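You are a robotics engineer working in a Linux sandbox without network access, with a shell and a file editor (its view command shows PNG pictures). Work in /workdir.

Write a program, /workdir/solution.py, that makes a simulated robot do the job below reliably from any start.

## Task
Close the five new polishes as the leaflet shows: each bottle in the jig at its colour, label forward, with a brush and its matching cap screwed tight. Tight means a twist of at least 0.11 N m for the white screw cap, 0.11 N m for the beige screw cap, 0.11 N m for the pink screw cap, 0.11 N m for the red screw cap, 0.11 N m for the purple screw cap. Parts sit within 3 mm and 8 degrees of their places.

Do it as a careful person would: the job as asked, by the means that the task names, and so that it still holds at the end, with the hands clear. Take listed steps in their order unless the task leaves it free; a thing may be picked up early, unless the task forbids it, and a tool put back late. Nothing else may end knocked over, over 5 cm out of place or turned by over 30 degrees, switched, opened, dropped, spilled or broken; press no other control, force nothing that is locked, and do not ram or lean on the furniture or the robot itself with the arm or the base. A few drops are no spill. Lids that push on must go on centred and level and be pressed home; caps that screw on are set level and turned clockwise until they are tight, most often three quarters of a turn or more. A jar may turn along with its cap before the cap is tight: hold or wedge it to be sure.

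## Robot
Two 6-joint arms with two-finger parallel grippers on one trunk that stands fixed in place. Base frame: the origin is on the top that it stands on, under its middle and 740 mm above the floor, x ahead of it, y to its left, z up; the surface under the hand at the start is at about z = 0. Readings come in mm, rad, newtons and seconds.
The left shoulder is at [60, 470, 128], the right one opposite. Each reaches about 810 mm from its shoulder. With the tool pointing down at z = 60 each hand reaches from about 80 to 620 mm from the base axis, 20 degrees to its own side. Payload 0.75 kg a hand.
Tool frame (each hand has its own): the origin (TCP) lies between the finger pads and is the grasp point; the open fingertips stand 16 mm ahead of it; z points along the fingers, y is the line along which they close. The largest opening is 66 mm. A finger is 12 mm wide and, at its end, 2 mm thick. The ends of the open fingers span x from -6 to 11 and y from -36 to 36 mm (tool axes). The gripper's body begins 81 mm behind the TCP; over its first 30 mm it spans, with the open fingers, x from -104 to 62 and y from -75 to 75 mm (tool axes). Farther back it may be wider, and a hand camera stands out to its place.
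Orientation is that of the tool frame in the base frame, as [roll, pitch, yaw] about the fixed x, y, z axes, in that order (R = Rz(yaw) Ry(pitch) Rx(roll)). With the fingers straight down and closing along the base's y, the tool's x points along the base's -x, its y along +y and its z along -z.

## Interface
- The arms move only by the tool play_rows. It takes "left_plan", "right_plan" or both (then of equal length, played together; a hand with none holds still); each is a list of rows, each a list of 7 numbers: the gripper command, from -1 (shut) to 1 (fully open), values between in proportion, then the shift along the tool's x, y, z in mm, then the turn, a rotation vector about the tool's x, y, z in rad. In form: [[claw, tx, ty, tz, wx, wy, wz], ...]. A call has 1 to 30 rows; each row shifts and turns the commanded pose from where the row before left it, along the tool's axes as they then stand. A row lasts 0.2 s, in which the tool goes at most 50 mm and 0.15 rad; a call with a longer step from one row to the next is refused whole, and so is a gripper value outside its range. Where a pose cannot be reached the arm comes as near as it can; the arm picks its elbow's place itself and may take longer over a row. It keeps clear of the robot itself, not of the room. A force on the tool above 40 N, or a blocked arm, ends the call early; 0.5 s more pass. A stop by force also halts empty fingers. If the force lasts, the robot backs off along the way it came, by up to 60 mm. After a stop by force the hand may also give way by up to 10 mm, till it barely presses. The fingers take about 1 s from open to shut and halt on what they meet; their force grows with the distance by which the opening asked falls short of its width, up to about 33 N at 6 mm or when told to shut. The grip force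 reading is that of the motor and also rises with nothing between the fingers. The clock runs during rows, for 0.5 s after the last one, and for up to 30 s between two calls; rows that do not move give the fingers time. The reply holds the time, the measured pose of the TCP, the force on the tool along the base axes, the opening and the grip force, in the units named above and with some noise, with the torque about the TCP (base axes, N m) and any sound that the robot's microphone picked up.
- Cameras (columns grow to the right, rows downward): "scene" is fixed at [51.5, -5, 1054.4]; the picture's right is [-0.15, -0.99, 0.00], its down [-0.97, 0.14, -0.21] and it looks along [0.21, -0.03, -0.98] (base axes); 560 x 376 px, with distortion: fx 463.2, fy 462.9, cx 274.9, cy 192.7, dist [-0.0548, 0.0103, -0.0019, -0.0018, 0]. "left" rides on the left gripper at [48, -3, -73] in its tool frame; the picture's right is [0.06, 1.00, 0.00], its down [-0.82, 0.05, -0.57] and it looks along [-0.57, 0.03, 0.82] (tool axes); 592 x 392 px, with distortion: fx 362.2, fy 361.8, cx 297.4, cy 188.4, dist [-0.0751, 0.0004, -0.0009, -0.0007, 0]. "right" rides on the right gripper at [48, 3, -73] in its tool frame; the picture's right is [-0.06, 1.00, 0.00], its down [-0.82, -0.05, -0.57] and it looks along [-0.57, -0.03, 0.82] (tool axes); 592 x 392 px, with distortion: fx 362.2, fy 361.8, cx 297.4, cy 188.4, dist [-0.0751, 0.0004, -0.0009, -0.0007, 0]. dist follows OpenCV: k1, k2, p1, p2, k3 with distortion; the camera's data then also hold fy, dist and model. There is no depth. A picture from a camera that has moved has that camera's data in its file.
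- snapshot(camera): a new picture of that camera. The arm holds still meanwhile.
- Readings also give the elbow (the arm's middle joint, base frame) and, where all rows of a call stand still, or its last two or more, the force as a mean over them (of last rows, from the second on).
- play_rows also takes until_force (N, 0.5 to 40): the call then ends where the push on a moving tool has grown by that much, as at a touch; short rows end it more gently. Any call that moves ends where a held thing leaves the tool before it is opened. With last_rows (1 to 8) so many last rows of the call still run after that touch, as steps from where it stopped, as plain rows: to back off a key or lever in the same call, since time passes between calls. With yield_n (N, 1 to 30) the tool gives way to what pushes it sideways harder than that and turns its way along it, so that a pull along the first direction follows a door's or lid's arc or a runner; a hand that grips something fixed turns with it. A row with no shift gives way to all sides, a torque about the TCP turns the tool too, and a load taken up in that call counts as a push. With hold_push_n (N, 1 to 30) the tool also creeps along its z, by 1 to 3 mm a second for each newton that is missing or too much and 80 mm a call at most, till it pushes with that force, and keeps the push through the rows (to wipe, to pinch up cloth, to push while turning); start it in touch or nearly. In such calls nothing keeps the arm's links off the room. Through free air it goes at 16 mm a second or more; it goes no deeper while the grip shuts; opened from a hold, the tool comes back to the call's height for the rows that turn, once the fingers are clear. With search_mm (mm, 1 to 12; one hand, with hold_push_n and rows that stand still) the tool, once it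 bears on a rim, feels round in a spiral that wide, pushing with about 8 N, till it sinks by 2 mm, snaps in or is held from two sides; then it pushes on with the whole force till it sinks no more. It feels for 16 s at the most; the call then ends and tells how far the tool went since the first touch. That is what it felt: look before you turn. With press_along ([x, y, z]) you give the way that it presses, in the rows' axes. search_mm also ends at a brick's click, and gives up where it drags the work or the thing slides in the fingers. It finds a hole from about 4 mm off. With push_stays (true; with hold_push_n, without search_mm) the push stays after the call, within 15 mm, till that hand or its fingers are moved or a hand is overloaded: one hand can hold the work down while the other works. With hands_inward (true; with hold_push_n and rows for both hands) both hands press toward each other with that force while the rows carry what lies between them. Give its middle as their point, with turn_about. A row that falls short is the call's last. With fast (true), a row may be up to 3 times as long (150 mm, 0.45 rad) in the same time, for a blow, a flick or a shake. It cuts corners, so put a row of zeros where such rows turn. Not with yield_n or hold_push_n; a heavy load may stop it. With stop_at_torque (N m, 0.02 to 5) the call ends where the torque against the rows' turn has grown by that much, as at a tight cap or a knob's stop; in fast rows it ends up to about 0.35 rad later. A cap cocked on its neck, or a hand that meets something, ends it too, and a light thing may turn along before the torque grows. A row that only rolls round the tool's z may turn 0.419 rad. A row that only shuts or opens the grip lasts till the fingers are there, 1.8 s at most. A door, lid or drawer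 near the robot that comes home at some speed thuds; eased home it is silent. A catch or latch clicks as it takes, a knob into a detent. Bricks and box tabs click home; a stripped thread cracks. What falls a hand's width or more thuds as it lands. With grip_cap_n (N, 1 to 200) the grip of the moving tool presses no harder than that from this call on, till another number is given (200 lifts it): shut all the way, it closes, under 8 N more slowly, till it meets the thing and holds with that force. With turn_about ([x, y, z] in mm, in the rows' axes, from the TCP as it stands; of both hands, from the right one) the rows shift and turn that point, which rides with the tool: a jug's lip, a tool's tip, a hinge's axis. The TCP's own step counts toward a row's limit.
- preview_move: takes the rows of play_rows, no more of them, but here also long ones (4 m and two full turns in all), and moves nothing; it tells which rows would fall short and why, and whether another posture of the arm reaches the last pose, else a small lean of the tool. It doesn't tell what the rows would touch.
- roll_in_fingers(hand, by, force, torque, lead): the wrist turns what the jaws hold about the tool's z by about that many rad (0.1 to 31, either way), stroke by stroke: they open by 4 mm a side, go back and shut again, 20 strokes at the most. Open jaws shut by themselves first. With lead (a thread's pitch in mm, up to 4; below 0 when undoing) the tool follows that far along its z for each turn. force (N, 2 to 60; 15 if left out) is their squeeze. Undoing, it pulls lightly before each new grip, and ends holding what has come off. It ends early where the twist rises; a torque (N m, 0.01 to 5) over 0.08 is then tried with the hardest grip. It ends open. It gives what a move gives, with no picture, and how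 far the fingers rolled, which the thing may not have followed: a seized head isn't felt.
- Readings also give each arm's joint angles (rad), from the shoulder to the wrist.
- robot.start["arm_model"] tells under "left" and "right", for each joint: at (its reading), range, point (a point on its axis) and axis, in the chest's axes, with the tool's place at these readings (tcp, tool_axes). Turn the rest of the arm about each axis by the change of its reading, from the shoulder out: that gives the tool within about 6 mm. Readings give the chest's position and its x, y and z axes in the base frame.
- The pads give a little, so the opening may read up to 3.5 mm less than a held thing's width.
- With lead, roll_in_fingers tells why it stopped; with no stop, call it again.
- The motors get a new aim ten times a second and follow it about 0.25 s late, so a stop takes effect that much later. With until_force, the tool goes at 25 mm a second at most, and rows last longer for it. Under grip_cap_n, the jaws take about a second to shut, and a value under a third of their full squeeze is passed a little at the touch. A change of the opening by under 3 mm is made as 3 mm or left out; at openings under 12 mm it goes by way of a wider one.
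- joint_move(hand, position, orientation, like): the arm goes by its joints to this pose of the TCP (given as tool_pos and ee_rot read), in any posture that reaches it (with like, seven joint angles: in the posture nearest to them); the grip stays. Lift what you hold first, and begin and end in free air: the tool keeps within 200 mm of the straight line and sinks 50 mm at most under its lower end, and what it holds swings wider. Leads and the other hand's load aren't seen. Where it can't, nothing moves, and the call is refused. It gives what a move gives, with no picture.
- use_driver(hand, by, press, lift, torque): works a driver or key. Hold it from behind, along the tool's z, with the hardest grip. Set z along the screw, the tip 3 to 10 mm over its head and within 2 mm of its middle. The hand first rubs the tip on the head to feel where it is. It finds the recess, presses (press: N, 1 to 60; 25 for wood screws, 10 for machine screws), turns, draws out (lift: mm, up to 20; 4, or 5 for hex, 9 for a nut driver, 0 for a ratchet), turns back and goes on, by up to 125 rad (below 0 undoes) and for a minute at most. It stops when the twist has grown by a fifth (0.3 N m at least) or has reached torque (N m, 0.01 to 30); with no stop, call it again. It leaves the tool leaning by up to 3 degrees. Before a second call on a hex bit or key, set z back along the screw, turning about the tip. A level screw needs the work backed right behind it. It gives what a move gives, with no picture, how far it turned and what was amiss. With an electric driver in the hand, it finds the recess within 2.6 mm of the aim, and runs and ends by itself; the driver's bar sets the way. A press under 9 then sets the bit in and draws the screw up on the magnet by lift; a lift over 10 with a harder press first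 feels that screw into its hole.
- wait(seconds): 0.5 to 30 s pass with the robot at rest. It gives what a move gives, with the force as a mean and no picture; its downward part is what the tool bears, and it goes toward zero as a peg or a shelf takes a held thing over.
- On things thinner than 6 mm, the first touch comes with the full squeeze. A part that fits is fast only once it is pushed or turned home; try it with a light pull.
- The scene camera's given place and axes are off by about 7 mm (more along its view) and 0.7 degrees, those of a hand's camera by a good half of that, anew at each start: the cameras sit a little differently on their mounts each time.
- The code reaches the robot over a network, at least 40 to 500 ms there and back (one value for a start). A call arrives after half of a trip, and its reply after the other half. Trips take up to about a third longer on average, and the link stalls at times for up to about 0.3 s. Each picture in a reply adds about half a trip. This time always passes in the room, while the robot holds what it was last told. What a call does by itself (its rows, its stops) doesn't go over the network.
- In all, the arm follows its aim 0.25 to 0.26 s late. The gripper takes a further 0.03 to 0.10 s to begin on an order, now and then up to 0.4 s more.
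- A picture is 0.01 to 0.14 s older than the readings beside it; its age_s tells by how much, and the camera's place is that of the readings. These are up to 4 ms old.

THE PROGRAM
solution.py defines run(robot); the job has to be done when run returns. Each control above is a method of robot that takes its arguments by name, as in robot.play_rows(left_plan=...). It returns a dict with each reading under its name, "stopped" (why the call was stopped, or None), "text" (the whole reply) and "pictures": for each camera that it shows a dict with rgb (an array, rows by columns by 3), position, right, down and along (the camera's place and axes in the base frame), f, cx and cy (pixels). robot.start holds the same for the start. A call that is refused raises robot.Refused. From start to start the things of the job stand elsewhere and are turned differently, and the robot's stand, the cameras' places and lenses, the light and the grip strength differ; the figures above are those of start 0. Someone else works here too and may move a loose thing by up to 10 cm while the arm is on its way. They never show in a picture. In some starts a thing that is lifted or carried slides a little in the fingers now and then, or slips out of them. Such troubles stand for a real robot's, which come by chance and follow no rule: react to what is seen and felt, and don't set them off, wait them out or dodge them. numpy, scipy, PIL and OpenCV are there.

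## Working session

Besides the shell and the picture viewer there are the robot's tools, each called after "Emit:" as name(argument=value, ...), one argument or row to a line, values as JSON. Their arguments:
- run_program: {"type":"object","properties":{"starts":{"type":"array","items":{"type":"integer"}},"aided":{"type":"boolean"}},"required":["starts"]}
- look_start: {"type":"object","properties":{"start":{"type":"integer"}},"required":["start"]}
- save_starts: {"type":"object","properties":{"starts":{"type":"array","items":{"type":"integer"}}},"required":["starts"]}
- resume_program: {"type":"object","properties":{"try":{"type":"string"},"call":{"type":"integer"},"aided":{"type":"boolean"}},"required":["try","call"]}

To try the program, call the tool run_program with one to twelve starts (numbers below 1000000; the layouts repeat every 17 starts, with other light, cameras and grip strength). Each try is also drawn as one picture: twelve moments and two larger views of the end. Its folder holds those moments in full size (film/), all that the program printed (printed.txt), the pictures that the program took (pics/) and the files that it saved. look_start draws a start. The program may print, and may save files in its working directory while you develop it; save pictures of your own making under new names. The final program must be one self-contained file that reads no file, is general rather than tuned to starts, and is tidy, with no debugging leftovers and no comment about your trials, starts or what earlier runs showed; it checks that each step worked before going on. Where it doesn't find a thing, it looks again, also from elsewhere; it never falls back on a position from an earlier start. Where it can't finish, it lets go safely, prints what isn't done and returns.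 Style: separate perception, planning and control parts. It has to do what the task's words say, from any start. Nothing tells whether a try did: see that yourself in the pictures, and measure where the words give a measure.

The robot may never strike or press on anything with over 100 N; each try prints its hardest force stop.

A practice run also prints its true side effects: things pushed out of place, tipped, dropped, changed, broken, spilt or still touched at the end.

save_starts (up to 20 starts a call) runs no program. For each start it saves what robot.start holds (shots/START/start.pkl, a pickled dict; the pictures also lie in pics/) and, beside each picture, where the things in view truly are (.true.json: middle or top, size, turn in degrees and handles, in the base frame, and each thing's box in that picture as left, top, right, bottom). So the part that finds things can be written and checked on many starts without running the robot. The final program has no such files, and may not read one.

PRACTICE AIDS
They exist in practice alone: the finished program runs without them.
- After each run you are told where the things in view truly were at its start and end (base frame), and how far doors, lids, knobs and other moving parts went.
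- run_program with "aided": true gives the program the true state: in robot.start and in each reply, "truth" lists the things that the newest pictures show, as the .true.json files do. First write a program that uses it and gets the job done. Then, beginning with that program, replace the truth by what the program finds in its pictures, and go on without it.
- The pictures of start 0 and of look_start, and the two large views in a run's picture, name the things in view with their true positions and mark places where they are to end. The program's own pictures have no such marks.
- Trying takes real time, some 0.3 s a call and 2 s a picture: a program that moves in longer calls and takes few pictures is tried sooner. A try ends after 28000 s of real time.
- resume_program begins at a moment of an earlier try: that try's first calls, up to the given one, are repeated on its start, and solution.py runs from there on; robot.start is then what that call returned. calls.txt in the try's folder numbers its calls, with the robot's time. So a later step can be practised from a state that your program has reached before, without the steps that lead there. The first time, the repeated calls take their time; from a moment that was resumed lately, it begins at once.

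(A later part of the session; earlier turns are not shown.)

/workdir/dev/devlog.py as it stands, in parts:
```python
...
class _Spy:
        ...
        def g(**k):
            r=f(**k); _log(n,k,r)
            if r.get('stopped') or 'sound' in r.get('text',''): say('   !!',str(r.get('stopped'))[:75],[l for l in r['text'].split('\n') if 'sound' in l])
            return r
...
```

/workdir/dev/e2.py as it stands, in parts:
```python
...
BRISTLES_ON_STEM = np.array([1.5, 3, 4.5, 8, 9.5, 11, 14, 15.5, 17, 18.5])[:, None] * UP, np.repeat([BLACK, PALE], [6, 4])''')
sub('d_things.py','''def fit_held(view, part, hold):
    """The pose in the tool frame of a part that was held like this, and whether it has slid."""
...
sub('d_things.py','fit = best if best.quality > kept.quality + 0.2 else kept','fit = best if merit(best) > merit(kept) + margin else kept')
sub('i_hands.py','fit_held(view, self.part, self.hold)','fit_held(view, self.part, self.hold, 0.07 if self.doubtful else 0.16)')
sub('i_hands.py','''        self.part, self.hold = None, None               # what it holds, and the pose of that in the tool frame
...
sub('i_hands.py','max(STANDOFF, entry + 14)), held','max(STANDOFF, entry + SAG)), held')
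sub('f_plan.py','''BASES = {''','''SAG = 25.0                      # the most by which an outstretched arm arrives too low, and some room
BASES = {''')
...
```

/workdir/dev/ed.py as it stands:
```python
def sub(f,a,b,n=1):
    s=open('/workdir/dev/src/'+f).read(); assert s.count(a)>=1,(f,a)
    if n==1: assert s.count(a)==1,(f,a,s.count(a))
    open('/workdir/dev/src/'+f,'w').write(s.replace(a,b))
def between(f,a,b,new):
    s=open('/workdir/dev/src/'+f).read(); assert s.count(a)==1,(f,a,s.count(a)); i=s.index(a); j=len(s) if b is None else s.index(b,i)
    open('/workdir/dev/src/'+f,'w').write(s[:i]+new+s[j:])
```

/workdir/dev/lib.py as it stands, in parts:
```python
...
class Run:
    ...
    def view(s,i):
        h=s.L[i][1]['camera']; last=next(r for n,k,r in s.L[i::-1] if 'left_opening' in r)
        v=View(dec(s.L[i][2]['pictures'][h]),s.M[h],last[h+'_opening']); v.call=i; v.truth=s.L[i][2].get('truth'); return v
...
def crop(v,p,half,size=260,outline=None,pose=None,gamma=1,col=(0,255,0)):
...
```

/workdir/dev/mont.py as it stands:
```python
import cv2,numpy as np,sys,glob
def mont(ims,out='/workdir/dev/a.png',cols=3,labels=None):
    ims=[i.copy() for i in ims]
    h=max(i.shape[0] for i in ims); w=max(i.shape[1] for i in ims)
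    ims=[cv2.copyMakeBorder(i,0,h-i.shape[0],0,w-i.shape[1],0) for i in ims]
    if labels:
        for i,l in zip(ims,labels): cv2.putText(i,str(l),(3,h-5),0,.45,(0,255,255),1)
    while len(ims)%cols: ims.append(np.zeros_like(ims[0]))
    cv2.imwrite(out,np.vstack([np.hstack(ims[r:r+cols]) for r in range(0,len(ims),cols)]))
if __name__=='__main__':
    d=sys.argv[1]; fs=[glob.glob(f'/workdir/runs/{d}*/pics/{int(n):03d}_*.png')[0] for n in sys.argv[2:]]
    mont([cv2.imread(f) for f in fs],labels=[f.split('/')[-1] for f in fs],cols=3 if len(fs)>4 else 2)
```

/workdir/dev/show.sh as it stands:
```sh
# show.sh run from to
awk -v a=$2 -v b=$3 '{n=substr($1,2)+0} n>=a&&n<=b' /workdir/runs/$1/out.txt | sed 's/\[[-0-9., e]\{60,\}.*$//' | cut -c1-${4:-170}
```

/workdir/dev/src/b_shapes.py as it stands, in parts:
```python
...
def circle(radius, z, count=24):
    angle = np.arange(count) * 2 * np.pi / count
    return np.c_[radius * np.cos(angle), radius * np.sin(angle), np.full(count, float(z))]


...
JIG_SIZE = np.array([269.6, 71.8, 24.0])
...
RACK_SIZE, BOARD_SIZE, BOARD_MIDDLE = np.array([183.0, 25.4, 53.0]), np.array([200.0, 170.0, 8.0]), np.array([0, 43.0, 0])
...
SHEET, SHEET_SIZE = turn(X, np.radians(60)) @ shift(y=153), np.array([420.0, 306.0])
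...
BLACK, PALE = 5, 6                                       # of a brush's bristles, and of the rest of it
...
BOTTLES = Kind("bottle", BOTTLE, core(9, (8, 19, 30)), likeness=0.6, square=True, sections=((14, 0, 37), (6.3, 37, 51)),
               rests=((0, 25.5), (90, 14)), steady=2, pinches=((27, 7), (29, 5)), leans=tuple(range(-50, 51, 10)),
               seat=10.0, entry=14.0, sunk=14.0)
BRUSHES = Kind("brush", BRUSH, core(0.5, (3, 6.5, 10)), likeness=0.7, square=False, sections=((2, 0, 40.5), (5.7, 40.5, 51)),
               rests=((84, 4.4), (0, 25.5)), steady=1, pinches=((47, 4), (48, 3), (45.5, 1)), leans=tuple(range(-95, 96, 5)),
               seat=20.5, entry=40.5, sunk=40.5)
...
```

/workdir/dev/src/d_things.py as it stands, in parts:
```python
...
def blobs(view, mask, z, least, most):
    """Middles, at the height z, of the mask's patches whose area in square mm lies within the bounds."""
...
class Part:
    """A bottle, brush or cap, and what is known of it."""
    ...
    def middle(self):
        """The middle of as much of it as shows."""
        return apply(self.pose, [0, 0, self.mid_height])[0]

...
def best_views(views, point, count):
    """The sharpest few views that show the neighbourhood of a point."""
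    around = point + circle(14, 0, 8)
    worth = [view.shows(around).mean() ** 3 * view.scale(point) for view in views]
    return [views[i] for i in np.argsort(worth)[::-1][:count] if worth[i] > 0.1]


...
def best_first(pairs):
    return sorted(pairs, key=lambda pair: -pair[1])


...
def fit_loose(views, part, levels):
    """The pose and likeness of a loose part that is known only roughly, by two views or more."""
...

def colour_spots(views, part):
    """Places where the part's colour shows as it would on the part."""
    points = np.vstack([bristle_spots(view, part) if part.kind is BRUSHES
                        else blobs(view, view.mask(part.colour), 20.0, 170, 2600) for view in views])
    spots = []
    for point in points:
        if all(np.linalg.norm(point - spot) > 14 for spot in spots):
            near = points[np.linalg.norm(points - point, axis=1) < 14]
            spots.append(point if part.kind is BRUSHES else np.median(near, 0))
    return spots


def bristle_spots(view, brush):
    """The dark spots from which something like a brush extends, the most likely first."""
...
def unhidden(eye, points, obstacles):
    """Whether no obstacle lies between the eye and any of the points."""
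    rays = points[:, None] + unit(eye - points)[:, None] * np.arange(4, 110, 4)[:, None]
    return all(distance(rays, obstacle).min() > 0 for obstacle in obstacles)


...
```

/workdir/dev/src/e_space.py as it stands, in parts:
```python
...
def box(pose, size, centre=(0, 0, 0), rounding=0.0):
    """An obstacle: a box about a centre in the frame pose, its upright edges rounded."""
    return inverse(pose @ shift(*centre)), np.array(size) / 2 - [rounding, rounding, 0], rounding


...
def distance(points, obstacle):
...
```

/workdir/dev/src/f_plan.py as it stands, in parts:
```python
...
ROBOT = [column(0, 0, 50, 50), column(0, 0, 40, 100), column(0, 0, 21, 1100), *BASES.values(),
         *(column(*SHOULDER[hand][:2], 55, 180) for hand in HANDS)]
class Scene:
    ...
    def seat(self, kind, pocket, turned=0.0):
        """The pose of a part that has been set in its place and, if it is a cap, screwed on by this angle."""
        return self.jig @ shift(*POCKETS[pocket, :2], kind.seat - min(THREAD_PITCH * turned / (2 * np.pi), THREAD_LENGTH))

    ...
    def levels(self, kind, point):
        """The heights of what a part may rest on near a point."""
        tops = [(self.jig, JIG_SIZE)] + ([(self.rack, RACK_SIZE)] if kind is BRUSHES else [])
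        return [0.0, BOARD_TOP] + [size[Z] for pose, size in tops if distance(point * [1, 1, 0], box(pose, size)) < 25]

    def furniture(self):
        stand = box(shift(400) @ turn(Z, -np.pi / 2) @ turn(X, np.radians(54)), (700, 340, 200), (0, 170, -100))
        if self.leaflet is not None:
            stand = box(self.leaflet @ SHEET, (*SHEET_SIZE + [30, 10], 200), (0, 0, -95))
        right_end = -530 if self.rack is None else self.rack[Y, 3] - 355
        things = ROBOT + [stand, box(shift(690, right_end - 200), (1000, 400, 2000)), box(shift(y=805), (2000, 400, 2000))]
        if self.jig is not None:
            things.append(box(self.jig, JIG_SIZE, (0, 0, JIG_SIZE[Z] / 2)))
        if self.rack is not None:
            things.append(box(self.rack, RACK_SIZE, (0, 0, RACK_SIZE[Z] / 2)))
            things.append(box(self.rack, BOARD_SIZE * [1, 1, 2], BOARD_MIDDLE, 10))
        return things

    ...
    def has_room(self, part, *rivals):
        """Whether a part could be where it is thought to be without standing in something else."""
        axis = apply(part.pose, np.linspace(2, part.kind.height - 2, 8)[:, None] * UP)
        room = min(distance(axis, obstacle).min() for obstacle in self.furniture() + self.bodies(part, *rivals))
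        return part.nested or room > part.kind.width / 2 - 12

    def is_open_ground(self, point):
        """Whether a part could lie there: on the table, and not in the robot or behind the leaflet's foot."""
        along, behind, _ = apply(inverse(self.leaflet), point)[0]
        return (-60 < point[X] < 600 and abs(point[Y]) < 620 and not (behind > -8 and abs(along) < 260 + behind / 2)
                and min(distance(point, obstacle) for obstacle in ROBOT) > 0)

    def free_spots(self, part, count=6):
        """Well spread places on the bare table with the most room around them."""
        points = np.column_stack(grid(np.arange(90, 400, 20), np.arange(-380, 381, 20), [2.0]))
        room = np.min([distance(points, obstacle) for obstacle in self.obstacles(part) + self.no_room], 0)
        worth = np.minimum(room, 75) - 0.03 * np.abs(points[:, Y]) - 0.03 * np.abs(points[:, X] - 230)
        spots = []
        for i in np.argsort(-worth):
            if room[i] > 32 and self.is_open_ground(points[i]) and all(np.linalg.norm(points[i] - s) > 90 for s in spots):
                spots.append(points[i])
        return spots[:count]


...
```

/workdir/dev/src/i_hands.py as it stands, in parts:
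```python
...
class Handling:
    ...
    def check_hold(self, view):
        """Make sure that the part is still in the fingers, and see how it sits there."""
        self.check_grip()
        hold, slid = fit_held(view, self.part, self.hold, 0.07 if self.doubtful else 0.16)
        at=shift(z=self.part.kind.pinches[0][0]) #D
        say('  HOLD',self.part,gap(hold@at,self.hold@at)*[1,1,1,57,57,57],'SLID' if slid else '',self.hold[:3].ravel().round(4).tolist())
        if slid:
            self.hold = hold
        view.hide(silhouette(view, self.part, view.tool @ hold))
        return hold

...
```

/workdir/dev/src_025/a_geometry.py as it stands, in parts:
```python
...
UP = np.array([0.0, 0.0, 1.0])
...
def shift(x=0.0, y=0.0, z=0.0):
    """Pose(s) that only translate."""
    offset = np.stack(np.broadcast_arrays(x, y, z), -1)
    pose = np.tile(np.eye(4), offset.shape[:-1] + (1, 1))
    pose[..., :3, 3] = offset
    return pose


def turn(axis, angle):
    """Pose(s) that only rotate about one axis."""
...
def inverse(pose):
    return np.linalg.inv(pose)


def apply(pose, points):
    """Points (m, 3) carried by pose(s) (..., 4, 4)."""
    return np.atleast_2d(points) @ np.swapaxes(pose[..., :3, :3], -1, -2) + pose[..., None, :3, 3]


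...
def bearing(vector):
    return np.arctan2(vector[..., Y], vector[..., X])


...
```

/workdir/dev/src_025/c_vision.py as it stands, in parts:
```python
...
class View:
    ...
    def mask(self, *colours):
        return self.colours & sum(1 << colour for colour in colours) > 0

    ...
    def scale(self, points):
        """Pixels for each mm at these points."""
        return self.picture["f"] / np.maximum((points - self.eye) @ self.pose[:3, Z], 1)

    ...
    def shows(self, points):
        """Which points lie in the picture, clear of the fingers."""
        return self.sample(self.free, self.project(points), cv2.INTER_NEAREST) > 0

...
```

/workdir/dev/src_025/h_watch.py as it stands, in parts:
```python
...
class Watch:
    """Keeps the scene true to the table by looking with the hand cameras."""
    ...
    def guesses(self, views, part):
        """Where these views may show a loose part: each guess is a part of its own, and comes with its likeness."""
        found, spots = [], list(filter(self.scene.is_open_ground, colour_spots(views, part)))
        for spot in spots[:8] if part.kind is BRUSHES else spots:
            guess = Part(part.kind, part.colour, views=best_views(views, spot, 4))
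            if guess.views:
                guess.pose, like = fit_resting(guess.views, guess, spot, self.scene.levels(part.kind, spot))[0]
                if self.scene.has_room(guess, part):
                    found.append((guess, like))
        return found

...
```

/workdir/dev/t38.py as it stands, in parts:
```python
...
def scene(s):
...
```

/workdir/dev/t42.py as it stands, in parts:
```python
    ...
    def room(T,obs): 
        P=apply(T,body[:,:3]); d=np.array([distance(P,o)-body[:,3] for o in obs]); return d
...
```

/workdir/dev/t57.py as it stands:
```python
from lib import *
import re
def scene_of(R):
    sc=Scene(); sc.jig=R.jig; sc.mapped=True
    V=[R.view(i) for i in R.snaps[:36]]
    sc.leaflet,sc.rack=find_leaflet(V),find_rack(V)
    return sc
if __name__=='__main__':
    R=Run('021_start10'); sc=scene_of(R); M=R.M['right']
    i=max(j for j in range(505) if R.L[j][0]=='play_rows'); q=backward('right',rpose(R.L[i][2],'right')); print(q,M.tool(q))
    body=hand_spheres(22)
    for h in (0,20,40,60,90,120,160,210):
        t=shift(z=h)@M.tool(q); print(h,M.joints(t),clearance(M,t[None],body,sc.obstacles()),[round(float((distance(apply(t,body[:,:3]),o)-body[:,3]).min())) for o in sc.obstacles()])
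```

```bash
cd /workdir/dev; cat > t86.py <<'E'
from t57 import *
R=Run('025_start100014'); sc=scene_of(R)
p=np.array([398,-171,4.]); print(apply(inverse(sc.leaflet),p),sc.is_open_ground(p),sc.leaflet[:3,3],bearing(sc.leaflet[:3,X]),sc.rack[:3,3])
print([round(float(distance(p,o))) for o in sc.furniture()])
S=[i for i in R.snaps if i>1000]
good=[]
for i in S:
    v=R.view(i)
    if v.shows(p+circle(25,0,8)).all() and unhidden(v.eye,p[None]+[0,0,3],sc.furniture()[-3:]): good.append((v.scale(p),i))
good.sort(reverse=True); print(good[:12],len(S))
cv2.imwrite('a.png',np.hstack([crop(R.view(i),p,70,400) for _,i in good[:4]]))
E
python t86.py; grep -n "DROP\|SETBACK\|RESULT" ../runs/025_start100014/out.txt | cut -c1-150
```

```text
[[281.61  29.76   1.77]] True [392.2  112.12   1.92] -1.655598338833383 [ 306.65 -215.42    0.01]
[383, 393, 412, 621, 347, 670, 396, 57, 399, 776, 141, 79, 50]
[(np.float64(1.6660953811470267), 1061), (np.float64(1.644497075181175), 1433), (np.float64(1.5691022413687283), 1021), (np.float64(1.5349922362083015), 1017), (np.float64(1.5339183619255756), 1144), (np.float64(1.5142755429811037), 1280), (np.float64(1.5072348565968905), 1509), (np.float64(1.494534424810835), 1626), (np.float64(1.4902768571812166), 1391), (np.float64(1.4881260057923769), 1459), (np.float64(1.4790398456268776), 1019), (np.float64(1.4118782383439046), 1102)] 287
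144:[171] DROP 7/15 pink bottle [287.64 257.85 138.56]
145:[172] SETBACK in carry test drop
146:[174] SETBACK the pink bottle did not get to its place
228:[282] DROP 2/5 white bottle [246.45 255.73  88.58]
229:[283] SETBACK in carry test drop
230:[286] SETBACK the white bottle did not get to its place
352:[441] DROP over brush [254.81  49.61 122.36]
353:[442] SETBACK in carry test drop
354:[445] SETBACK the brush did not get to its place
372:[477] DROP 7/12 brush [ 315.17 -115.66  154.3 ]
373:[478] SETBACK in carry test drop
374:[480] SETBACK the brush did not get to its place
458:[624] DROP 8/9 brush [275.56 -30.24 134.64]
459:[625] SETBACK in carry test drop
460:[627] SETBACK the brush did not get to its place
570:[826] SETBACK the brush was not found
622:[937] SETBACK the brush was not found
675:[1063] SETBACK the brush was not found
729:[1197] SETBACK the brush was not found
782:[1324] SETBACK the brush was not found
831:[1435] SETBACK the brush was not found
883:[1555] SETBACK the brush was not found
933:[1668] SETBACK the brush was not found
1116:[1957] RESULT white None
1117:[1957] RESULT beige None
1118:[1957] RESULT pink None
1119:[1957] RESULT red None
1120:[1957] RESULT purple brush
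```

View /workdir/dev/a.png

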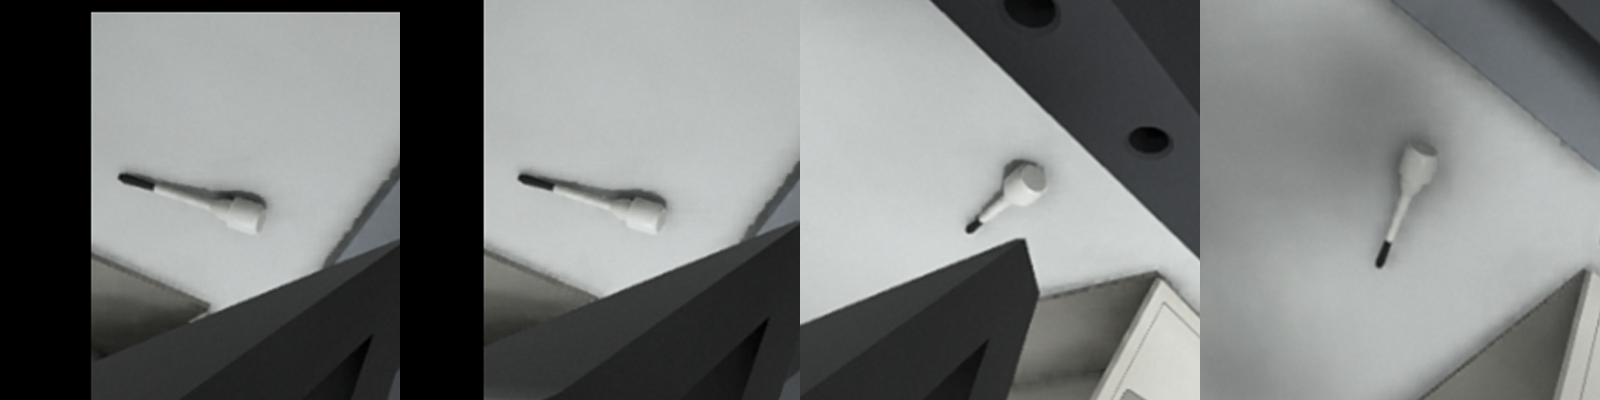

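```bash
cd /workdir/dev; sh show.sh 025_start100014 477 620 220 | grep -v "descend\|centre\|alt\|HOLD\|AIM\|over" | head -50; sh show.sh 025_start100014 1010 1063 220 | head -30
```

```text
[477] DROP 7/12 brush [ 315.17 -115.66  154.3 ]
[478] SETBACK in carry test drop
[480] SETBACK the brush did not get to its place
[484]   follow beige cap 3 False 90.0 [-0.26 -0.04 -0.4 ] [-0.55 -0.73 -0.18  0.    0.    0.23] 1.13
[484]   search brush [ 286.89 -140.53  255.21] [(array([288.,  -1.,  29.]), 0.44), (array([ 306., -180.,   58.]), 0.5), (array([ 306., -143.,   58.]), 0.43)]
[486]   follow beige cap 4 False 90.0 [ 0.1   0.12 -0.03] [-0.37 -0.57  0.12  0.02 -0.02 -0.13] 1.09
[486]   follow purple cap 2 False 89.0 [ 0.34 -0.24  0.54] [-0.4  -1.09 -0.92 -0.03  0.02 -0.28] 1.07
[486]   search brush [ 198.28 -146.56  258.64] [(array([284.,  78.,   4.]), 0.84), (array([258.,  -2.,  66.]), 0.39), (array([258., -56.,  66.]), 0.41), (array([ 307., -217.,   58.]), 0.37)]
[491]   CONFIRM brush [274.85  48.59  35.18] 1.0 False 0.43
[494]   search brush [269.55 -89.12 237.22] []
[496]   search brush [ 346.36 -169.17  249.56] [(array([269., -51.,   4.]), 0.54)]
[498]   follow purple cap 3 False 89.0 [-0.25 -0.26 -0.04] [-0.53 -0.35 -1.   -0.   -0.    0.48] 1.11
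[498]   search brush [ 280.78 -231.01  258.02] [(array([ 307., -291.,   58.]), 0.49), (array([ 307., -217.,   58.]), 0.48), (array([ 306., -180.,   58.]), 0.5)]
[502]   CONFIRM brush [274.37 -63.94  29.4 ] 84.0 False 0.34
[506]   CONFIRM brush [ 303.62 -179.19   56.99] 1.0 True 0.36
[508]   search brush [ 301.08 -107.45  256.37] [(array([286., -57.,   4.]), 0.58), (array([287., -47.,  12.]), 0.45), (array([288., -24.,  28.]), 0.45), (array([262., -70.,   4.]), 0.55), (array([ 306., -143.,   58.]), 0
[512]   CONFIRM brush [288.01 -58.48  13.22] 84.0 False 0.51
[516]   CONFIRM brush [263.71 -73.49  27.45] 84.0 False 0.36
[518]   follow beige cap 5 False 90.0 [-0.06  0.03 -0.14] [-0.3  -0.53 -0.05  0.01 -0.01  0.1 ] 1.1
[518]   follow purple cap 4 False 88.0 [-0.02  0.15 -0.18] [-0.05 -0.32 -0.31 -0.01 -0.01  0.77] 1.13
[518]   search brush [ 192.44 -190.42  258.42] [(array([287., -36.,   5.]), 0.57), (array([265.,  -4.,   4.]), 0.44), (array([258., -56.,  66.]), 0.46), (array([ 307., -291.,   58.]), 0.43), (array([ 306., -143.,   58.])
[522]   CONFIRM brush [284.41 -38.31   6.7 ] 84.0 False 0.36
[524]   search brush [ 320.86 -234.05  229.21] [(array([ 308., -146.,   79.]), 0.42)]
[526]   follow purple cap 5 False 88.0 [-0.13  0.   -0.17] [-0.43 -0.36 -0.62 -0.   -0.    0.08] 1.14
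[526]   search brush [ 294.67 -257.8   257.05] [(array([ 307., -291.,   58.]), 0.52), (array([ 307., -217.,   58.]), 0.54), (array([ 306., -180.,   58.]), 0.5)]
[529]   follow beige cap 5 False 90.0 [ 0.11 -0.09  0.41] [-0.52 -0.36  0.4   0.   -0.    0.57] 1.1
[529]   search brush [201.74  21.42 196.45] [(array([258., -56.,  66.]), 0.31)]
[531]   follow beige cap 6 False 90.0 [ 0.08 -0.05  0.17] [-0.51 -0.32  0.43  0.   -0.    0.53] 1.11
[531]   search brush [206.66  26.33 205.57] []
[533]   search brush [344.13  98.01 230.69] []
[535]   search brush [339.68  91.28 228.8 ] [(array([ 559., -248.,   11.]), 0.78)]
[540]   CONFIRM brush [ 566.19 -266.08    4.14] 84.0 False 0.25
[543]   search brush [299.86 105.23 251.22] [(array([288., -24.,  28.]), 0.47), (array([287., -15.,  12.]), 0.48), (array([287.,  18.,  28.]), 0.46)]
[546]   follow beige cap 7 False 90.0 [-0.19  0.17 -0.54] [-0.32 -0.27  0.05  0.02 -0.01  0.56] 1.09
[546]   follow red cap 0 True 90.0 [-0.37  0.   -0.33] [-0.04  0.26 -0.97  0.02 -0.01 -0.44] 1.13
[546]   evidence red cap [-1.44  1.03] True
[546]   search brush [  95.19 -114.86  256.52] []
[548]   follow beige cap 8 False 90.0 [0.13 0.04 0.18] [-0.09  0.09 -0.11  0.01 -0.01  0.77] 1.07
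[548]   follow red cap 0 True 90.0 [-0.12  0.05  0.26] [-0.36  0.49 -0.29  0.   -0.   -0.58] 1.12
[548]   evidence red cap [-1.61  2.51] True
[548]   search brush [  90.97 -276.98  254.13] []
[550]   search brush [ 412.58 -328.47  249.76] []
[552]   search brush [ 293.79 -390.43  258.51] []
[555]   follow red cap 0 True 90.0 [ 0.13 -0.03 -0.08] [ 0.19 -0.49 -0.68 -0.02  0.02 -0.27] 1.03
[555]   evidence red cap [-2.   2.5] True
[555]   search brush [ 98.1  115.9  250.56] []
[557]   search brush [196.85 190.36 259.49] []
[559]   search brush [353.55 207.82 243.3 ] [(array([296.,  62.,  50.]), 0.46)]
[562]   follow pink cap 1 True 90.0 [ 0.05 -0.09 -0.03] [ 0.17 -0.07 -0.52 -0.01 -0.02  0.18] 1.11
[562]   evidence pink cap [0 0] False
[1012]   search brush [341.18  89.18 221.89] []
[1014]   search brush [357.56 205.94 248.18] [(array([292.,  36.,  34.]), 0.51)]
[1017]   search brush [ 319.8  -234.13  221.22] [(array([ 306., -180.,   58.]), 0.79)]
[1021]   CONFIRM brush [ 304.81 -183.95   58.44] 1.0 True 0.44
[1024]   search brush [334.45 356.65 227.07] []
[1027]   search brush [ 413.54 -325.28  255.87] []
[1030]   search brush [364.39 471.7  255.6 ] []
[1033]   search brush [ 360.29 -470.28  255.59] []
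[1036]   search brush [ 19.6  240.84 243.7 ] []
[1039]   follow red cap 3 False 89.0 [ 0.05  0.01 -0.08] [-0.12  0.92 -0.12  0.01 -0.01  0.09] 1.09
[1039]   search brush [  23.58 -241.26  244.66] []
[1042]   search brush [ 22.15 334.65 258.09] []
[1045]   search brush [  18.85 -343.71  256.23] []
[1048]   search brush [205.7  485.92 257.18] []
[1051]   search brush [ 244.73 -489.09  258.65] []
[1055]   CONFIRM brush [ 254.79 -103.17    2.9 ] 84.0 False 0.41
[1059]   CONFIRM brush [ 304.34 -140.74   58.25] 1.0 True 0.43
[1063]   CONFIRM brush [ 307.11 -289.83   58.5 ] 1.0 True 0.44
[1063] SETBACK the brush was not found
```

```bash
cd /workdir/dev; cat > e3.py <<'E'
from ed import *
sub('d_things.py','''def colour_spots(views, part):
    """Places where the part's colour shows as it would on the part."""
    points = np.vstack([bristle_spots(view, part) if part.kind is BRUSHES
                        else blobs(view, view.mask(part.colour), 20.0, 170, 2600) for view in views])
    spots = []''','''def colour_spots(views, part, is_open_ground):
    """Places on open ground where the part's colour shows as it would on the part."""
    def seen_in(view):
        return bristle_spots(view, part) if part.kind is BRUSHES else blobs(view, view.mask(part.colour), 20.0, 170, 2600)

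    points, spots = np.array([point for view in views for point in seen_in(view) if is_open_ground(point, view.eye)]), []''')
sub('h_watch.py','list(filter(self.scene.is_open_ground, colour_spots(views, part)))','colour_spots(views, part, self.scene.is_open_ground)')
between('f_plan.py','    def is_open_ground(','    def free_spots','''    def is_open_ground(self, point, eye):
        """Whether a part could lie there: on the table, not in the robot, and not behind the leaflet as the eye sees it."""
        along, behind, _ = apply(inverse(self.leaflet), point)[0]
        return (-60 < point[X] < 600 and abs(point[Y]) < 620 and not (behind > -8 and abs(along) < SHEET_SIZE[X] / 2 + 15)
                and distance(np.linspace(point, eye, 40), self.stand()).min() > 0
                and min(distance(point, obstacle) for obstacle in ROBOT) > 0)

''')
sub('f_plan.py','''    def furniture(self):
        stand = box(shift(400) @ turn(Z, -np.pi / 2) @ turn(X, np.radians(54)), (700, 340, 200), (0, 170, -100))
        if self.leaflet is not None:
            stand = box(self.leaflet @ SHEET, (*SHEET_SIZE + [30, 10], 200), (0, 0, -95))
        right_end''','''    def stand(self):
        """The leaflet on its stand or, until that has been found, all the space that it could fill."""
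        if self.leaflet is None:
            return box(shift(400) @ turn(Z, -np.pi / 2) @ turn(X, np.radians(54)), (700, 340, 200), (0, 170, -100))
        return box(self.leaflet @ SHEET, (*SHEET_SIZE + [30, 10], 200), (0, 0, -95))

    def furniture(self):
        right_end''')
sub('f_plan.py','things = ROBOT + [stand, ','things = ROBOT + [self.stand(), ')
sub('f_plan.py','''            if room[i] > 32 and self.is_open_ground(points[i]) and all(np.linalg.norm(points[i] - s) > 90 for s in spots):
                spots.append(points[i])''','''            apart = all(np.linalg.norm(points[i] - spot) > 90 for spot in spots)
            if room[i] > 32 and apart and self.is_open_ground(points[i], points[i] + 200 * UP):
                spots.append(points[i])''')
sub('f_plan.py','''        tops = [(self.jig, JIG_SIZE)] + ([(self.rack, RACK_SIZE)] if kind is BRUSHES else [])
''','''        tops = [(self.jig, JIG_SIZE)]
        if kind is BRUSHES:
            tops += [(self.rack, RACK_SIZE), (self.jig, [*JIG_SIZE[:2], BOTTLES.seat + BOTTLES.height])]
''')
sub('i_hands.py','0.07 if self.doubtful else 0.16','0.09 if self.doubtful else 0.16')
E
python e3.py; cat > t86.py <<'E'
from t57 import *
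import lib
lib.say=lambda *a:None
R=Run('025_start100014'); sc=scene_of(R); W=Watch(None,sc); b=Part(BRUSHES,BLACK)
for i in (1061,1433,1017,1144,1280,550,524,496):
    print(i,[(g.middle.round(),round(l,2)) for g,l in best_first(W.guesses([R.view(i)],b))[:3]])
del R
R=Run('025_start36'); sc=scene_of(R); W=Watch(None,sc)
for p in range(5): sc.bottles[p].pose=sc.seat(BOTTLES,p); sc.bottles[p].pocket=p
for i in [i for i in R.snaps if 305<i<340]:
    print(i,[(g.middle.round(),round(l,2)) for g,l in best_first(W.guesses([R.view(i)],b))[:3]])
E
python t86.py
```

```text
1061 [(array([ 401., -170.,    4.]), np.float64(0.72)), (array([ 257., -115.,   12.]), np.float64(0.62)), (array([ 410., -175.,   12.]), np.float64(0.51))]
1433 [(array([ 401., -169.,    4.]), np.float64(0.8)), (array([ 257., -116.,   13.]), np.float64(0.62)), (array([ 262., -139.,   14.]), np.float64(0.58))]
1017 [(array([ 401., -168.,    4.]), np.float64(0.83))]
1144 [(array([ 401., -168.,    4.]), np.float64(0.82)), (array([ 296., -120.,   25.]), np.float64(0.44))]
1280 [(array([ 401., -168.,    4.]), np.float64(0.85)), (array([ 281., -115.,    5.]), np.float64(0.41))]
550 []
524 [(array([ 401., -169.,    4.]), np.float64(0.82)), (array([ 308., -146.,   79.]), np.float64(0.42))]
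496 [(array([ 401., -169.,    4.]), np.float64(0.86)), (array([269., -51.,   4.]), np.float64(0.54))]
306 []
310 [(array([240., 131.,  29.]), np.float64(0.73)), (array([266., -78.,  28.]), np.float64(0.69)), (array([250., 150.,  65.]), np.float64(0.66))]
312 [(array([196., 113.,  12.]), np.float64(0.77)), (array([285., 160.,  12.]), np.float64(0.57)), (array([284.,  45.,  12.]), np.float64(0.54))]
314 [(array([236., 146.,  29.]), np.float64(0.72))]
318 [(array([247., 142.,  65.]), np.float64(0.78)), (array([259.,   9.,  65.]), np.float64(0.64)), (array([223., -47.,  28.]), np.float64(0.55))]
322 [(array([235.,  15.,  28.]), np.float64(0.64)), (array([230., 198.,  13.]), np.float64(0.58))]
324 []
327 []
329 [(array([260.,  65.,  65.]), np.float64(0.64))]
331 [(array([265., -14.,  29.]), np.float64(0.68)), (array([259.,  18.,  65.]), np.float64(0.65)), (array([253., 129.,  29.]), np.float64(0.65))]
333 [(array([282., 102.,  29.]), np.float64(0.68))]
335 []
337 [(array([275.,  20.,   4.]), np.float64(0.56))]
339 [(array([213., 220.,   5.]), np.float64(0.38))]
```

```bash
cd /workdir/dev; cat > t86.py <<'E'
from t57 import *
import lib
lib.say=lambda *a:None
b=Part(BRUSHES,BLACK)
R=Run('025_start36'); sc=scene_of(R); W=Watch(None,sc)
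for p in range(5): sc.bottles[p].pose=sc.seat(BOTTLES,p); sc.bottles[p].pocket=p
V={i:R.view(i) for i in R.snaps if 305<i<345}
for i in (310,312,314,318,322,329,331,333):
    for g,l in best_first(W.guesses([V[i]],b))[:3]:
        if l>0.55:
            g.views=g.views+best_views([v for j,v in V.items() if j!=i],g.middle,2)
            pose,like=fit_loose(g.views,g,sc.levels(BRUSHES,g.core)); m=g.middle; g.pose=pose
            print(i,m.round(),round(l,2),'->',g.middle.round(),pose[:3,Z],round(like,2),[v.call for v in g.views],sc.has_room(g,b))
E
python t86.py
```

```text
310 [240. 131.  29.] 0.73 -> [242. 126.  20.] [0.03 0.99 0.14] 0.64 [310, 333, 314] False
310 [266. -78.  28.] 0.69 -> [266. -33.  27.] [0.13 0.99 0.1 ] 0.34 [310, 337, 324] True
310 [250. 150.  65.] 0.66 -> [248. 142.  61.] [0.29 0.9  0.31] 0.84 [310, 333, 314] True
312 [196. 113.  12.] 0.77 -> [248. 142.  61.] [0.3  0.9  0.31] 0.84 [312, 333, 339] True
312 [285. 160.  12.] 0.57 -> [280. 118.   3.] [-0.16 -0.98  0.1 ] 0.49 [312, 314, 333] True
314 [236. 146.  29.] 0.72 -> [248. 142.  61.] [0.29 0.9  0.31] 0.84 [314, 333, 310] True
318 [247. 142.  65.] 0.78 -> [248. 142.  61.] [0.29 0.9  0.31] 0.84 [318, 314, 333] True
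318 [259.   9.  65.] 0.64 -> [266. -70.  27.] [ 0. -0.  1.] 0.49 [318, 335, 339] False
322 [235.  15.  28.] 0.64 -> [234.  19.  31.] [-0.13 -0.91  0.39] 0.56 [322, 335, 339] True
322 [230. 198.  13.] 0.58 -> [246. 246.  17.] [0.36 0.77 0.52] 0.58 [322, 331, 312] True
329 [260.  65.  65.] 0.64 -> [263. -16.  27.] [-0.03 -0.99  0.1 ] 0.62 [329, 314, 341] True
331 [265. -14.  29.] 0.68 -> [267.  22.  29.] [0.17 0.98 0.1 ] 0.35 [331, 335, 339] True
331 [259.  18.  65.] 0.65 -> [266. -74.  23.] [-0.12  0.28  0.95] 0.55 [331, 335, 339] False
331 [253. 129.  29.] 0.65 -> [248. 143.  61.] [0.29 0.9  0.31] 0.83 [331, 312, 314] True
333 [282. 102.  29.] 0.68 -> [281.  94.  21.] [-0.16  0.94  0.31] 0.55 [333, 335, 314] True
```

```bash
cd /workdir/dev; grep -h "CONFIRM" ../runs/02[1-5]_*/out.txt | awk '$NF>0.55' | sed 's/^\[[0-9]*\] *//' | sort -k2,3 | cut -c1-100 | column -c 200
```

```text
bash: column: command not found
```

```bash
cd /workdir/dev; grep -n "MOVE brush\|SETBACK\|DROP\|follow brush" ../runs/025_start100010/out.txt | sed -n 1,80p | cut -c1-170
```

```text
68:[85] SETBACK something was moved near the purple bottle
156:[190] DROP 13/14 pink bottle [228.35  69.56 106.91]
157:[191] SETBACK in carry test drop
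158:[194] SETBACK the pink bottle did not get to its place
314:[393]   follow brush 0 False 0.0 [ 0.4  -0.47  0.63] [-0.18  0.01  0.48 -0.    0.    0.  ] 0.93
318:[395]   follow brush 1 False 0.0 [-0.06  0.15 -0.39] [-0.27  0.13 -0.05 -0.   -0.   -0.  ] 0.87
321:[395] MOVE brush 0 right  -30.0 30.0 30.0 True 2.2 [ 300.27 -254.43   58.53]
322:[399]   follow brush 2 False 0.0 [ 0.04 -0.12 -0.04] [ 0.26 -0.11  0.27  0.   -0.01  0.  ] 0.98
324:[402]   follow brush 3 False 0.0 [ 0.06  0.02 -0.08] [ 0.3   0.02  0.15 -0.   -0.01  0.  ] 0.98
330:[411] DROP 11/22 brush [325.91 -42.91 123.52]
331:[412] SETBACK in carry test drop
332:[415] SETBACK the brush did not get to its place
338:[426]   follow brush 0 False 0.0 [ 0.16 -0.45  0.38] [ 0.04  0.09  0.07  0.   -0.   -0.  ] 1.0
340:[428]   follow brush 1 False 0.0 [-0.04  0.01 -0.25] [-0.2   0.29 -0.1   0.    0.   -0.  ] 0.9
341:[428] MOVE brush 0 right  -30.0 30.0 30.0 True 2.2 [ 300.14 -291.56   58.43]
342:[432]   follow brush 2 False 0.0 [-0.09 -0.11  0.08] [ 0.19 -0.06  0.37  0.   -0.01 -0.  ] 0.97
344:[435]   follow brush 3 False 0.0 [ 0.01 -0.05 -0.03] [ 0.38 -0.04  0.31 -0.   -0.01  0.  ] 0.97
350:[444] DROP 18/20 brush [234.84 134.22 125.2 ]
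351:[445] SETBACK in carry test drop
352:[447] SETBACK the brush did not get to its place
356:[460]   follow brush 0 False 0.0 [-0.28 -1.01  0.29] [-0.01 -0.21  0.29 -0.   -0.   -0.  ] 0.95
359:[462]   follow brush 1 False 0.0 [ 0.02  0.1  -0.14] [ 0.24 -0.11  0.19 -0.   -0.    0.  ] 0.99
360:[462] MOVE brush 0 right  -30.0 30.0 30.0 True 2.2 [ 299.58 -218.02   58.44]
361:[465]   follow brush 2 False 0.0 [-0.02  0.14 -0.1 ] [ 0.37  0.    0.42 -0.   -0.01  0.  ] 0.98
367:[468]   follow brush 3 False 0.0 [ 0.01  0.   -0.03] [ 0.31 -0.08  0.24 -0.   -0.01 -0.  ] 0.98
373:[478] DROP 19/20 brush [188.12 171.74 138.45]
374:[479] SETBACK in carry test drop
375:[481] SETBACK the brush did not get to its place
382:[501]   follow brush 0 False 0.0 [-0.29 -1.08  0.24] [-0.12 -0.24  0.21 -0.   -0.    0.  ] 0.95
386:[503]   follow brush 1 False 0.0 [ 0.23  0.35 -0.27] [ 0.11 -0.13  0.87 -0.01 -0.    0.  ] 0.81
388:[503] MOVE brush 0 right  -30.0 30.0 30.0 True 2.1 [ 299.6  -143.84   58.25]
389:[506]   follow brush 2 False 0.0 [-0.06 -0.27  0.15] [ 0.31 -0.12  0.34 -0.   -0.01  0.  ] 0.98
393:[509]   follow brush 3 False 0.0 [ 0.01 -0.01 -0.02] [ 0.34 -0.11  0.3  -0.01 -0.01  0.  ] 0.98
422:[546]   follow brush 0 False 0.0 [-0.68 -1.54  0.83] [-0.04 -0.02  0.8  -0.    0.01  0.  ] 0.89
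426:[548]   follow brush 1 False 0.0 [-0.14  0.3  -0.82] [-0.28  0.18  0.   -0.    0.    0.  ] 0.9
427:[548] MOVE brush 1 right  -20.0 20.0 20.0 True 2.4 [ 298.92 -181.36   58.3 ]
428:[551]   follow brush 2 False 0.0 [0.06 0.01 0.25] [-0.22 -0.03  0.54  0.    0.   -0.  ] 0.89
430:[554]   follow brush 3 False 0.0 [-0.04  0.02  0.16] [-0.4  -0.04  0.6  -0.    0.01  0.  ] 0.89
453:[583] MOVE brush 2 left  -90.0 90.0 6.0 False 2.1 [338.47  -9.81   4.38]
454:[587]   follow brush 2 False 85.0 [-0.01  0.22 -0.29] [-0.01  0.15 -0.21  0.    0.01  0.19] 0.75
457:[589]   follow brush 3 False 85.0 [-0.03  0.04 -0.15] [-0.08  0.04 -0.21  0.01 -0.   -0.18] 0.72
476:[615]   follow brush 0 True 84.0 [ 0.5  -1.39 -0.29] [ 0.05  0.01 -0.19 -0.    0.    0.03] 0.87
480:[619]   follow brush 1 True 84.0 [-0.12 -0.08  0.63] [ 0.06  0.02 -0.2   0.01  0.02 -0.28] 0.86
481:[619] MOVE brush 2 left  -60.0 60.0 24.0 True 2.1 [130.38  -1.47   4.74]
482:[623]   follow brush 2 False 84.0 [ 0.14  0.14 -0.44] [ 0.14  0.   -0.21  0.    0.01 -0.03] 0.79
484:[626]   follow brush 3 False 85.0 [ 0.04  0.04 -0.14] [ 0.11  0.07 -1.28  0.    0.01 -0.02] 0.79
511:[665] MOVE brush 3 left  -90.0 90.0 6.0 False 2.1 [338.36  -9.68   3.85]
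512:[668]   follow brush 2 False 84.0 [ 0.02 -0.02 -0.04] [-0.06 -0.   -0.01  0.   -0.   -0.05] 0.16
513:[668]   follow brush 2 True 84.0 [-0.    0.    0.01] [-0.06  0.   -0.01  0.   -0.   -0.05] 0.16
516:[668] SETBACK something was moved near the brush
521:[681] MOVE brush 3 left  -85.0 85.0 24.0 False 0.7 [220.   166.34  28.39]
522:[684]   follow brush 2 False 84.0 [-0.04 -0.1   0.09] [-0.44 -0.18 -0.24 -0.02  0.05 -1.08] 0.81
524:[687]   follow brush 3 False 85.0 [-0.05  0.06  0.21] [-0.28 -0.09 -0.03 -0.02  0.03 -0.72] 0.75
545:[720]   follow brush 0 True 84.0 [-0.53 -0.14 -0.23] [ 0.02  0.   -0.05 -0.    0.    0.01] 0.87
549:[723]   follow brush 1 True 84.0 [0.05 0.06 0.11] [ 0.1   0.19 -0.16  0.01  0.02 -0.25] 0.84
550:[723] MOVE brush 3 left  -65.0 65.0 19.0 True 2.0 [129.52  -0.08   4.28]
551:[727]   follow brush 2 False 85.0 [ 0.14 -0.12  0.09] [ 0.25 -0.18 -1.09  0.01  0.   -0.13] 0.77
553:[729]   follow brush 3 False 85.0 [-0.    0.   -0.07] [ 0.02 -0.02 -1.34 -0.01  0.01  0.18] 0.76
577:[762] MOVE brush 4 left NARROW -85.0 85.0 24.0 False 1.1 [219.72 166.32  28.46]
578:[766]   follow brush 2 False 84.0 [ 0.02 -0.02 -0.02] [-1.11  0.5   2.11  0.03 -0.06  1.35] 0.33
579:[766]   follow brush 2 True 84.0 [ 0.01 -0.   -0.02] [-1.04  0.25  2.03  0.03 -0.06  1.24] 0.33
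581:[766] SETBACK something was moved near the brush
584:[775] MOVE brush 4 left  -65.0 65.0 19.0 True 1.5 [267.26  83.62   4.84]
585:[779]   follow brush 2 False 84.0 [ 0.08 -0.05 -0.04] [ 0.58 -0.07 -1.12 -0.    0.07 -1.41] 0.35
586:[779]   follow brush 2 True 84.0 [ 0.07 -0.06 -0.06] [ 0.59 -0.06 -1.1  -0.    0.08 -1.45] 0.35
588:[779] SETBACK something was moved near the brush
592:[788] MOVE brush 4 left  -85.0 85.0 12.0 False 1.3 [267.04  83.37   4.38]
593:[792]   follow brush 2 False 84.0 [0.06 0.01 0.01] [ 0.22  0.17 -0.47 -0.01 -0.05  0.89] 0.77
595:[796]   follow brush 3 False 84.0 [ 0.1  -0.01 -0.04] [ 0.56  0.09 -0.44 -0.01 -0.09  1.88] 0.79
614:[823]   follow brush 0 True 84.0 [ 0.05  0.37 -0.09] [ 0.01 -0.   -0.04 -0.    0.    0.02] 0.86
617:[825]   follow brush 1 True 84.0 [ 0.14 -0.01 -0.32] [ 0.04 -0.2  -0.25 -0.01  0.    0.12] 0.78
619:[825] MOVE brush 4 left  -70.0 70.0 14.0 True 1.9 [130.19   0.36   4.  ]
620:[828]   follow brush 2 False 84.0 [ 0.04  0.04 -0.02] [ 0.12  0.06 -0.76 -0.   -0.01  0.03] 0.81
622:[832]   follow brush 3 False 84.0 [ 0.13 -0.03 -0.06] [ 0.27 -0.07 -0.38  0.   -0.02 -0.06] 0.66
660:[886] DROP 3/27 white cap [ 201.33 -281.69  141.47]
661:[887] SETBACK in carry test drop
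662:[889] SETBACK the white cap did not get to its place
```

```bash
cd /workdir/dev; grep -h "CONFIRM brush" ../runs/02[1-5]_*/out.txt | awk '$NF>0.55' | sed 's/^\[[0-9]*\] *CONFIRM//' | cut -c1-100 | paste - - ; cat > t87.py <<'E'
from lib import *
R=Run('025_start100010')
C=[(668,[338.4,-9.7,4]),(587,[338.4,-9.7,4]),(766,[219.7,166.3,28.4]),(779,[267.3,83.6,4.8])]
cv2.imwrite('a.png',np.hstack([crop(R.view(i),np.array(p),45,440) for i,p in C]))
E
python t87.py; sed -n 17,70p src/c_vision.py
```

```text
 brush [296.08 -19.92   3.72] 84.0 False 0.81	 brush [385.6  -12.47   4.07] 84.0 False 0.88
 brush [ 364.7  -280.26   55.83] 84.0 False 0.84	 brush [394.99  -4.46   3.74] 84.0 False 0.84
 brush [ 298.48 -141.99   58.36] 1.0 True 0.88	 brush [257.89   0.06  64.37] 1.0 True 0.79
 brush [338.36  -9.68   3.85] 84.0 False 0.91	 brush [338.47  -9.81   4.38] 84.0 False 0.88
 brush [220.   166.34  28.39] 84.0 False 0.8	 brush [219.72 166.32  28.46] 84.0 False 0.91
 brush [267.26  83.62   4.84] 84.0 False 0.79	 brush [267.04  83.37   4.38] 84.0 False 0.78
 brush [374.83 -79.68   4.63] 84.0 False 0.79	 brush [ 413.23 -114.55    4.19] 84.0 False 0.85
 brush [258.13  51.78  66.03] 1.0 True 0.74	 brush [312.15 -62.74   3.47] 84.0 False 0.83
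 brush [271.94  -9.05  44.44] 18.0 False 0.6	 brush [306.34  97.32  65.18] 1.0 True 0.92
 brush [403.21  19.6    3.83] 84.0 False 0.82	 brush [252.54 157.76  65.33] 1.0 True 0.56
 brush [161.3  186.29   4.75] 84.0 False 0.83	
class View:
    """A picture of a hand camera, and the ways to measure in it."""

    DIRECTIONS, LAB_UNIT = 8, 0.01

    def __init__(self, picture, model, opening):
        self.picture, self.model, self.opening = picture, model, opening
        self.q = backward(model.hand, camera_pose(picture) @ inverse(model.mount))
        self.lab = np.round(cv2.cvtColor(self.rgb, cv2.COLOR_RGB2Lab) / self.LAB_UNIT).astype(np.int16)
        self.update()
        self.colours = self.name_colours(self.tint())

    @property
    def rgb(self):
        return cv2.GaussianBlur(self.picture["rgb"].astype(np.float32) / 255, (0, 0), 0.6)

    def update(self):
        """Take the camera's place from the arm's latest calibration, and mask the fingers."""
        self.tool, self.pose = self.model.tool(self.q), self.model.camera(self.q)
        covered = np.zeros(self.lab.shape[:2], np.uint8)
        for side in (-1, 1):
            sections = self.project(apply(self.tool, finger_points(self.opening, side)[:-2].reshape(-1, 3)))
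            for pair in zip(sections.reshape(-1, 4, 2), sections.reshape(-1, 4, 2)[1:]):
                cv2.fillConvexPoly(covered, cv2.convexHull(np.vstack(pair).astype(np.int32)), 1)
        dark = (self.lab[..., 0] < 0.5 * np.percentile(self.lab[..., 0], 85)).astype(np.uint8)
        self.free = 1 - cv2.dilate(dark & cv2.dilate(covered, np.ones((17, 17))) | cv2.erode(covered, np.ones((21, 21))),
                                   np.ones((5, 5)))

    def tint(self):
        """Each pixel's red and blue against its green, and its brightness: logarithms, zero for the bare table."""
        rgb = self.rgb
        red, green, blue = np.moveaxis(np.log(cv2.GaussianBlur(rgb, (0, 0), 1.2) + 0.02), -1, 0)
        tint = np.stack([red - green, blue - green, green], -1)
        bright = (self.free > 0) & (rgb.max(2) < 0.97) & (green > np.percentile(green, 85) - 0.35)
        if bright.sum() > 1000:
            self.model.table_tints.append(np.median(tint[bright], 0))
        return tint - np.median(self.model.table_tints or [np.zeros(3)], 0).astype(np.float32)

    def name_colours(self, tint):
        """For each pixel, a bit for each colour that is set where that shows; only small dark spots count as BLACK."""
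        strength = np.hypot(tint[..., 0], tint[..., 1])
        hue = np.degrees(np.arctan2(tint[..., 1], tint[..., 0]))
        masks = [(hue > hues[0]) & (hue <= hues[1]) & (strength > strengths[0]) & (strength <= strengths[1])
                 & (tint[..., 2] > darkest) for hues, strengths, darkest in PALETTE]
        darker = cv2.morphologyEx(tint[..., 2], cv2.MORPH_BLACKHAT, np.ones((15, 15)))
        masks += [(darker > 0.55) & (strength < 0.25), (darker < 0.2) & (strength < 0.16) & (tint[..., 2] > -1.0)]
        return sum(mask.astype(np.uint8) << index for index, mask in enumerate(masks)) * self.free

    def mask(self, *colours):
        return self.colours & sum(1 << colour for colour in colours) > 0

    @property
    def eye(self):
        return self.pose[:3, 3]
```

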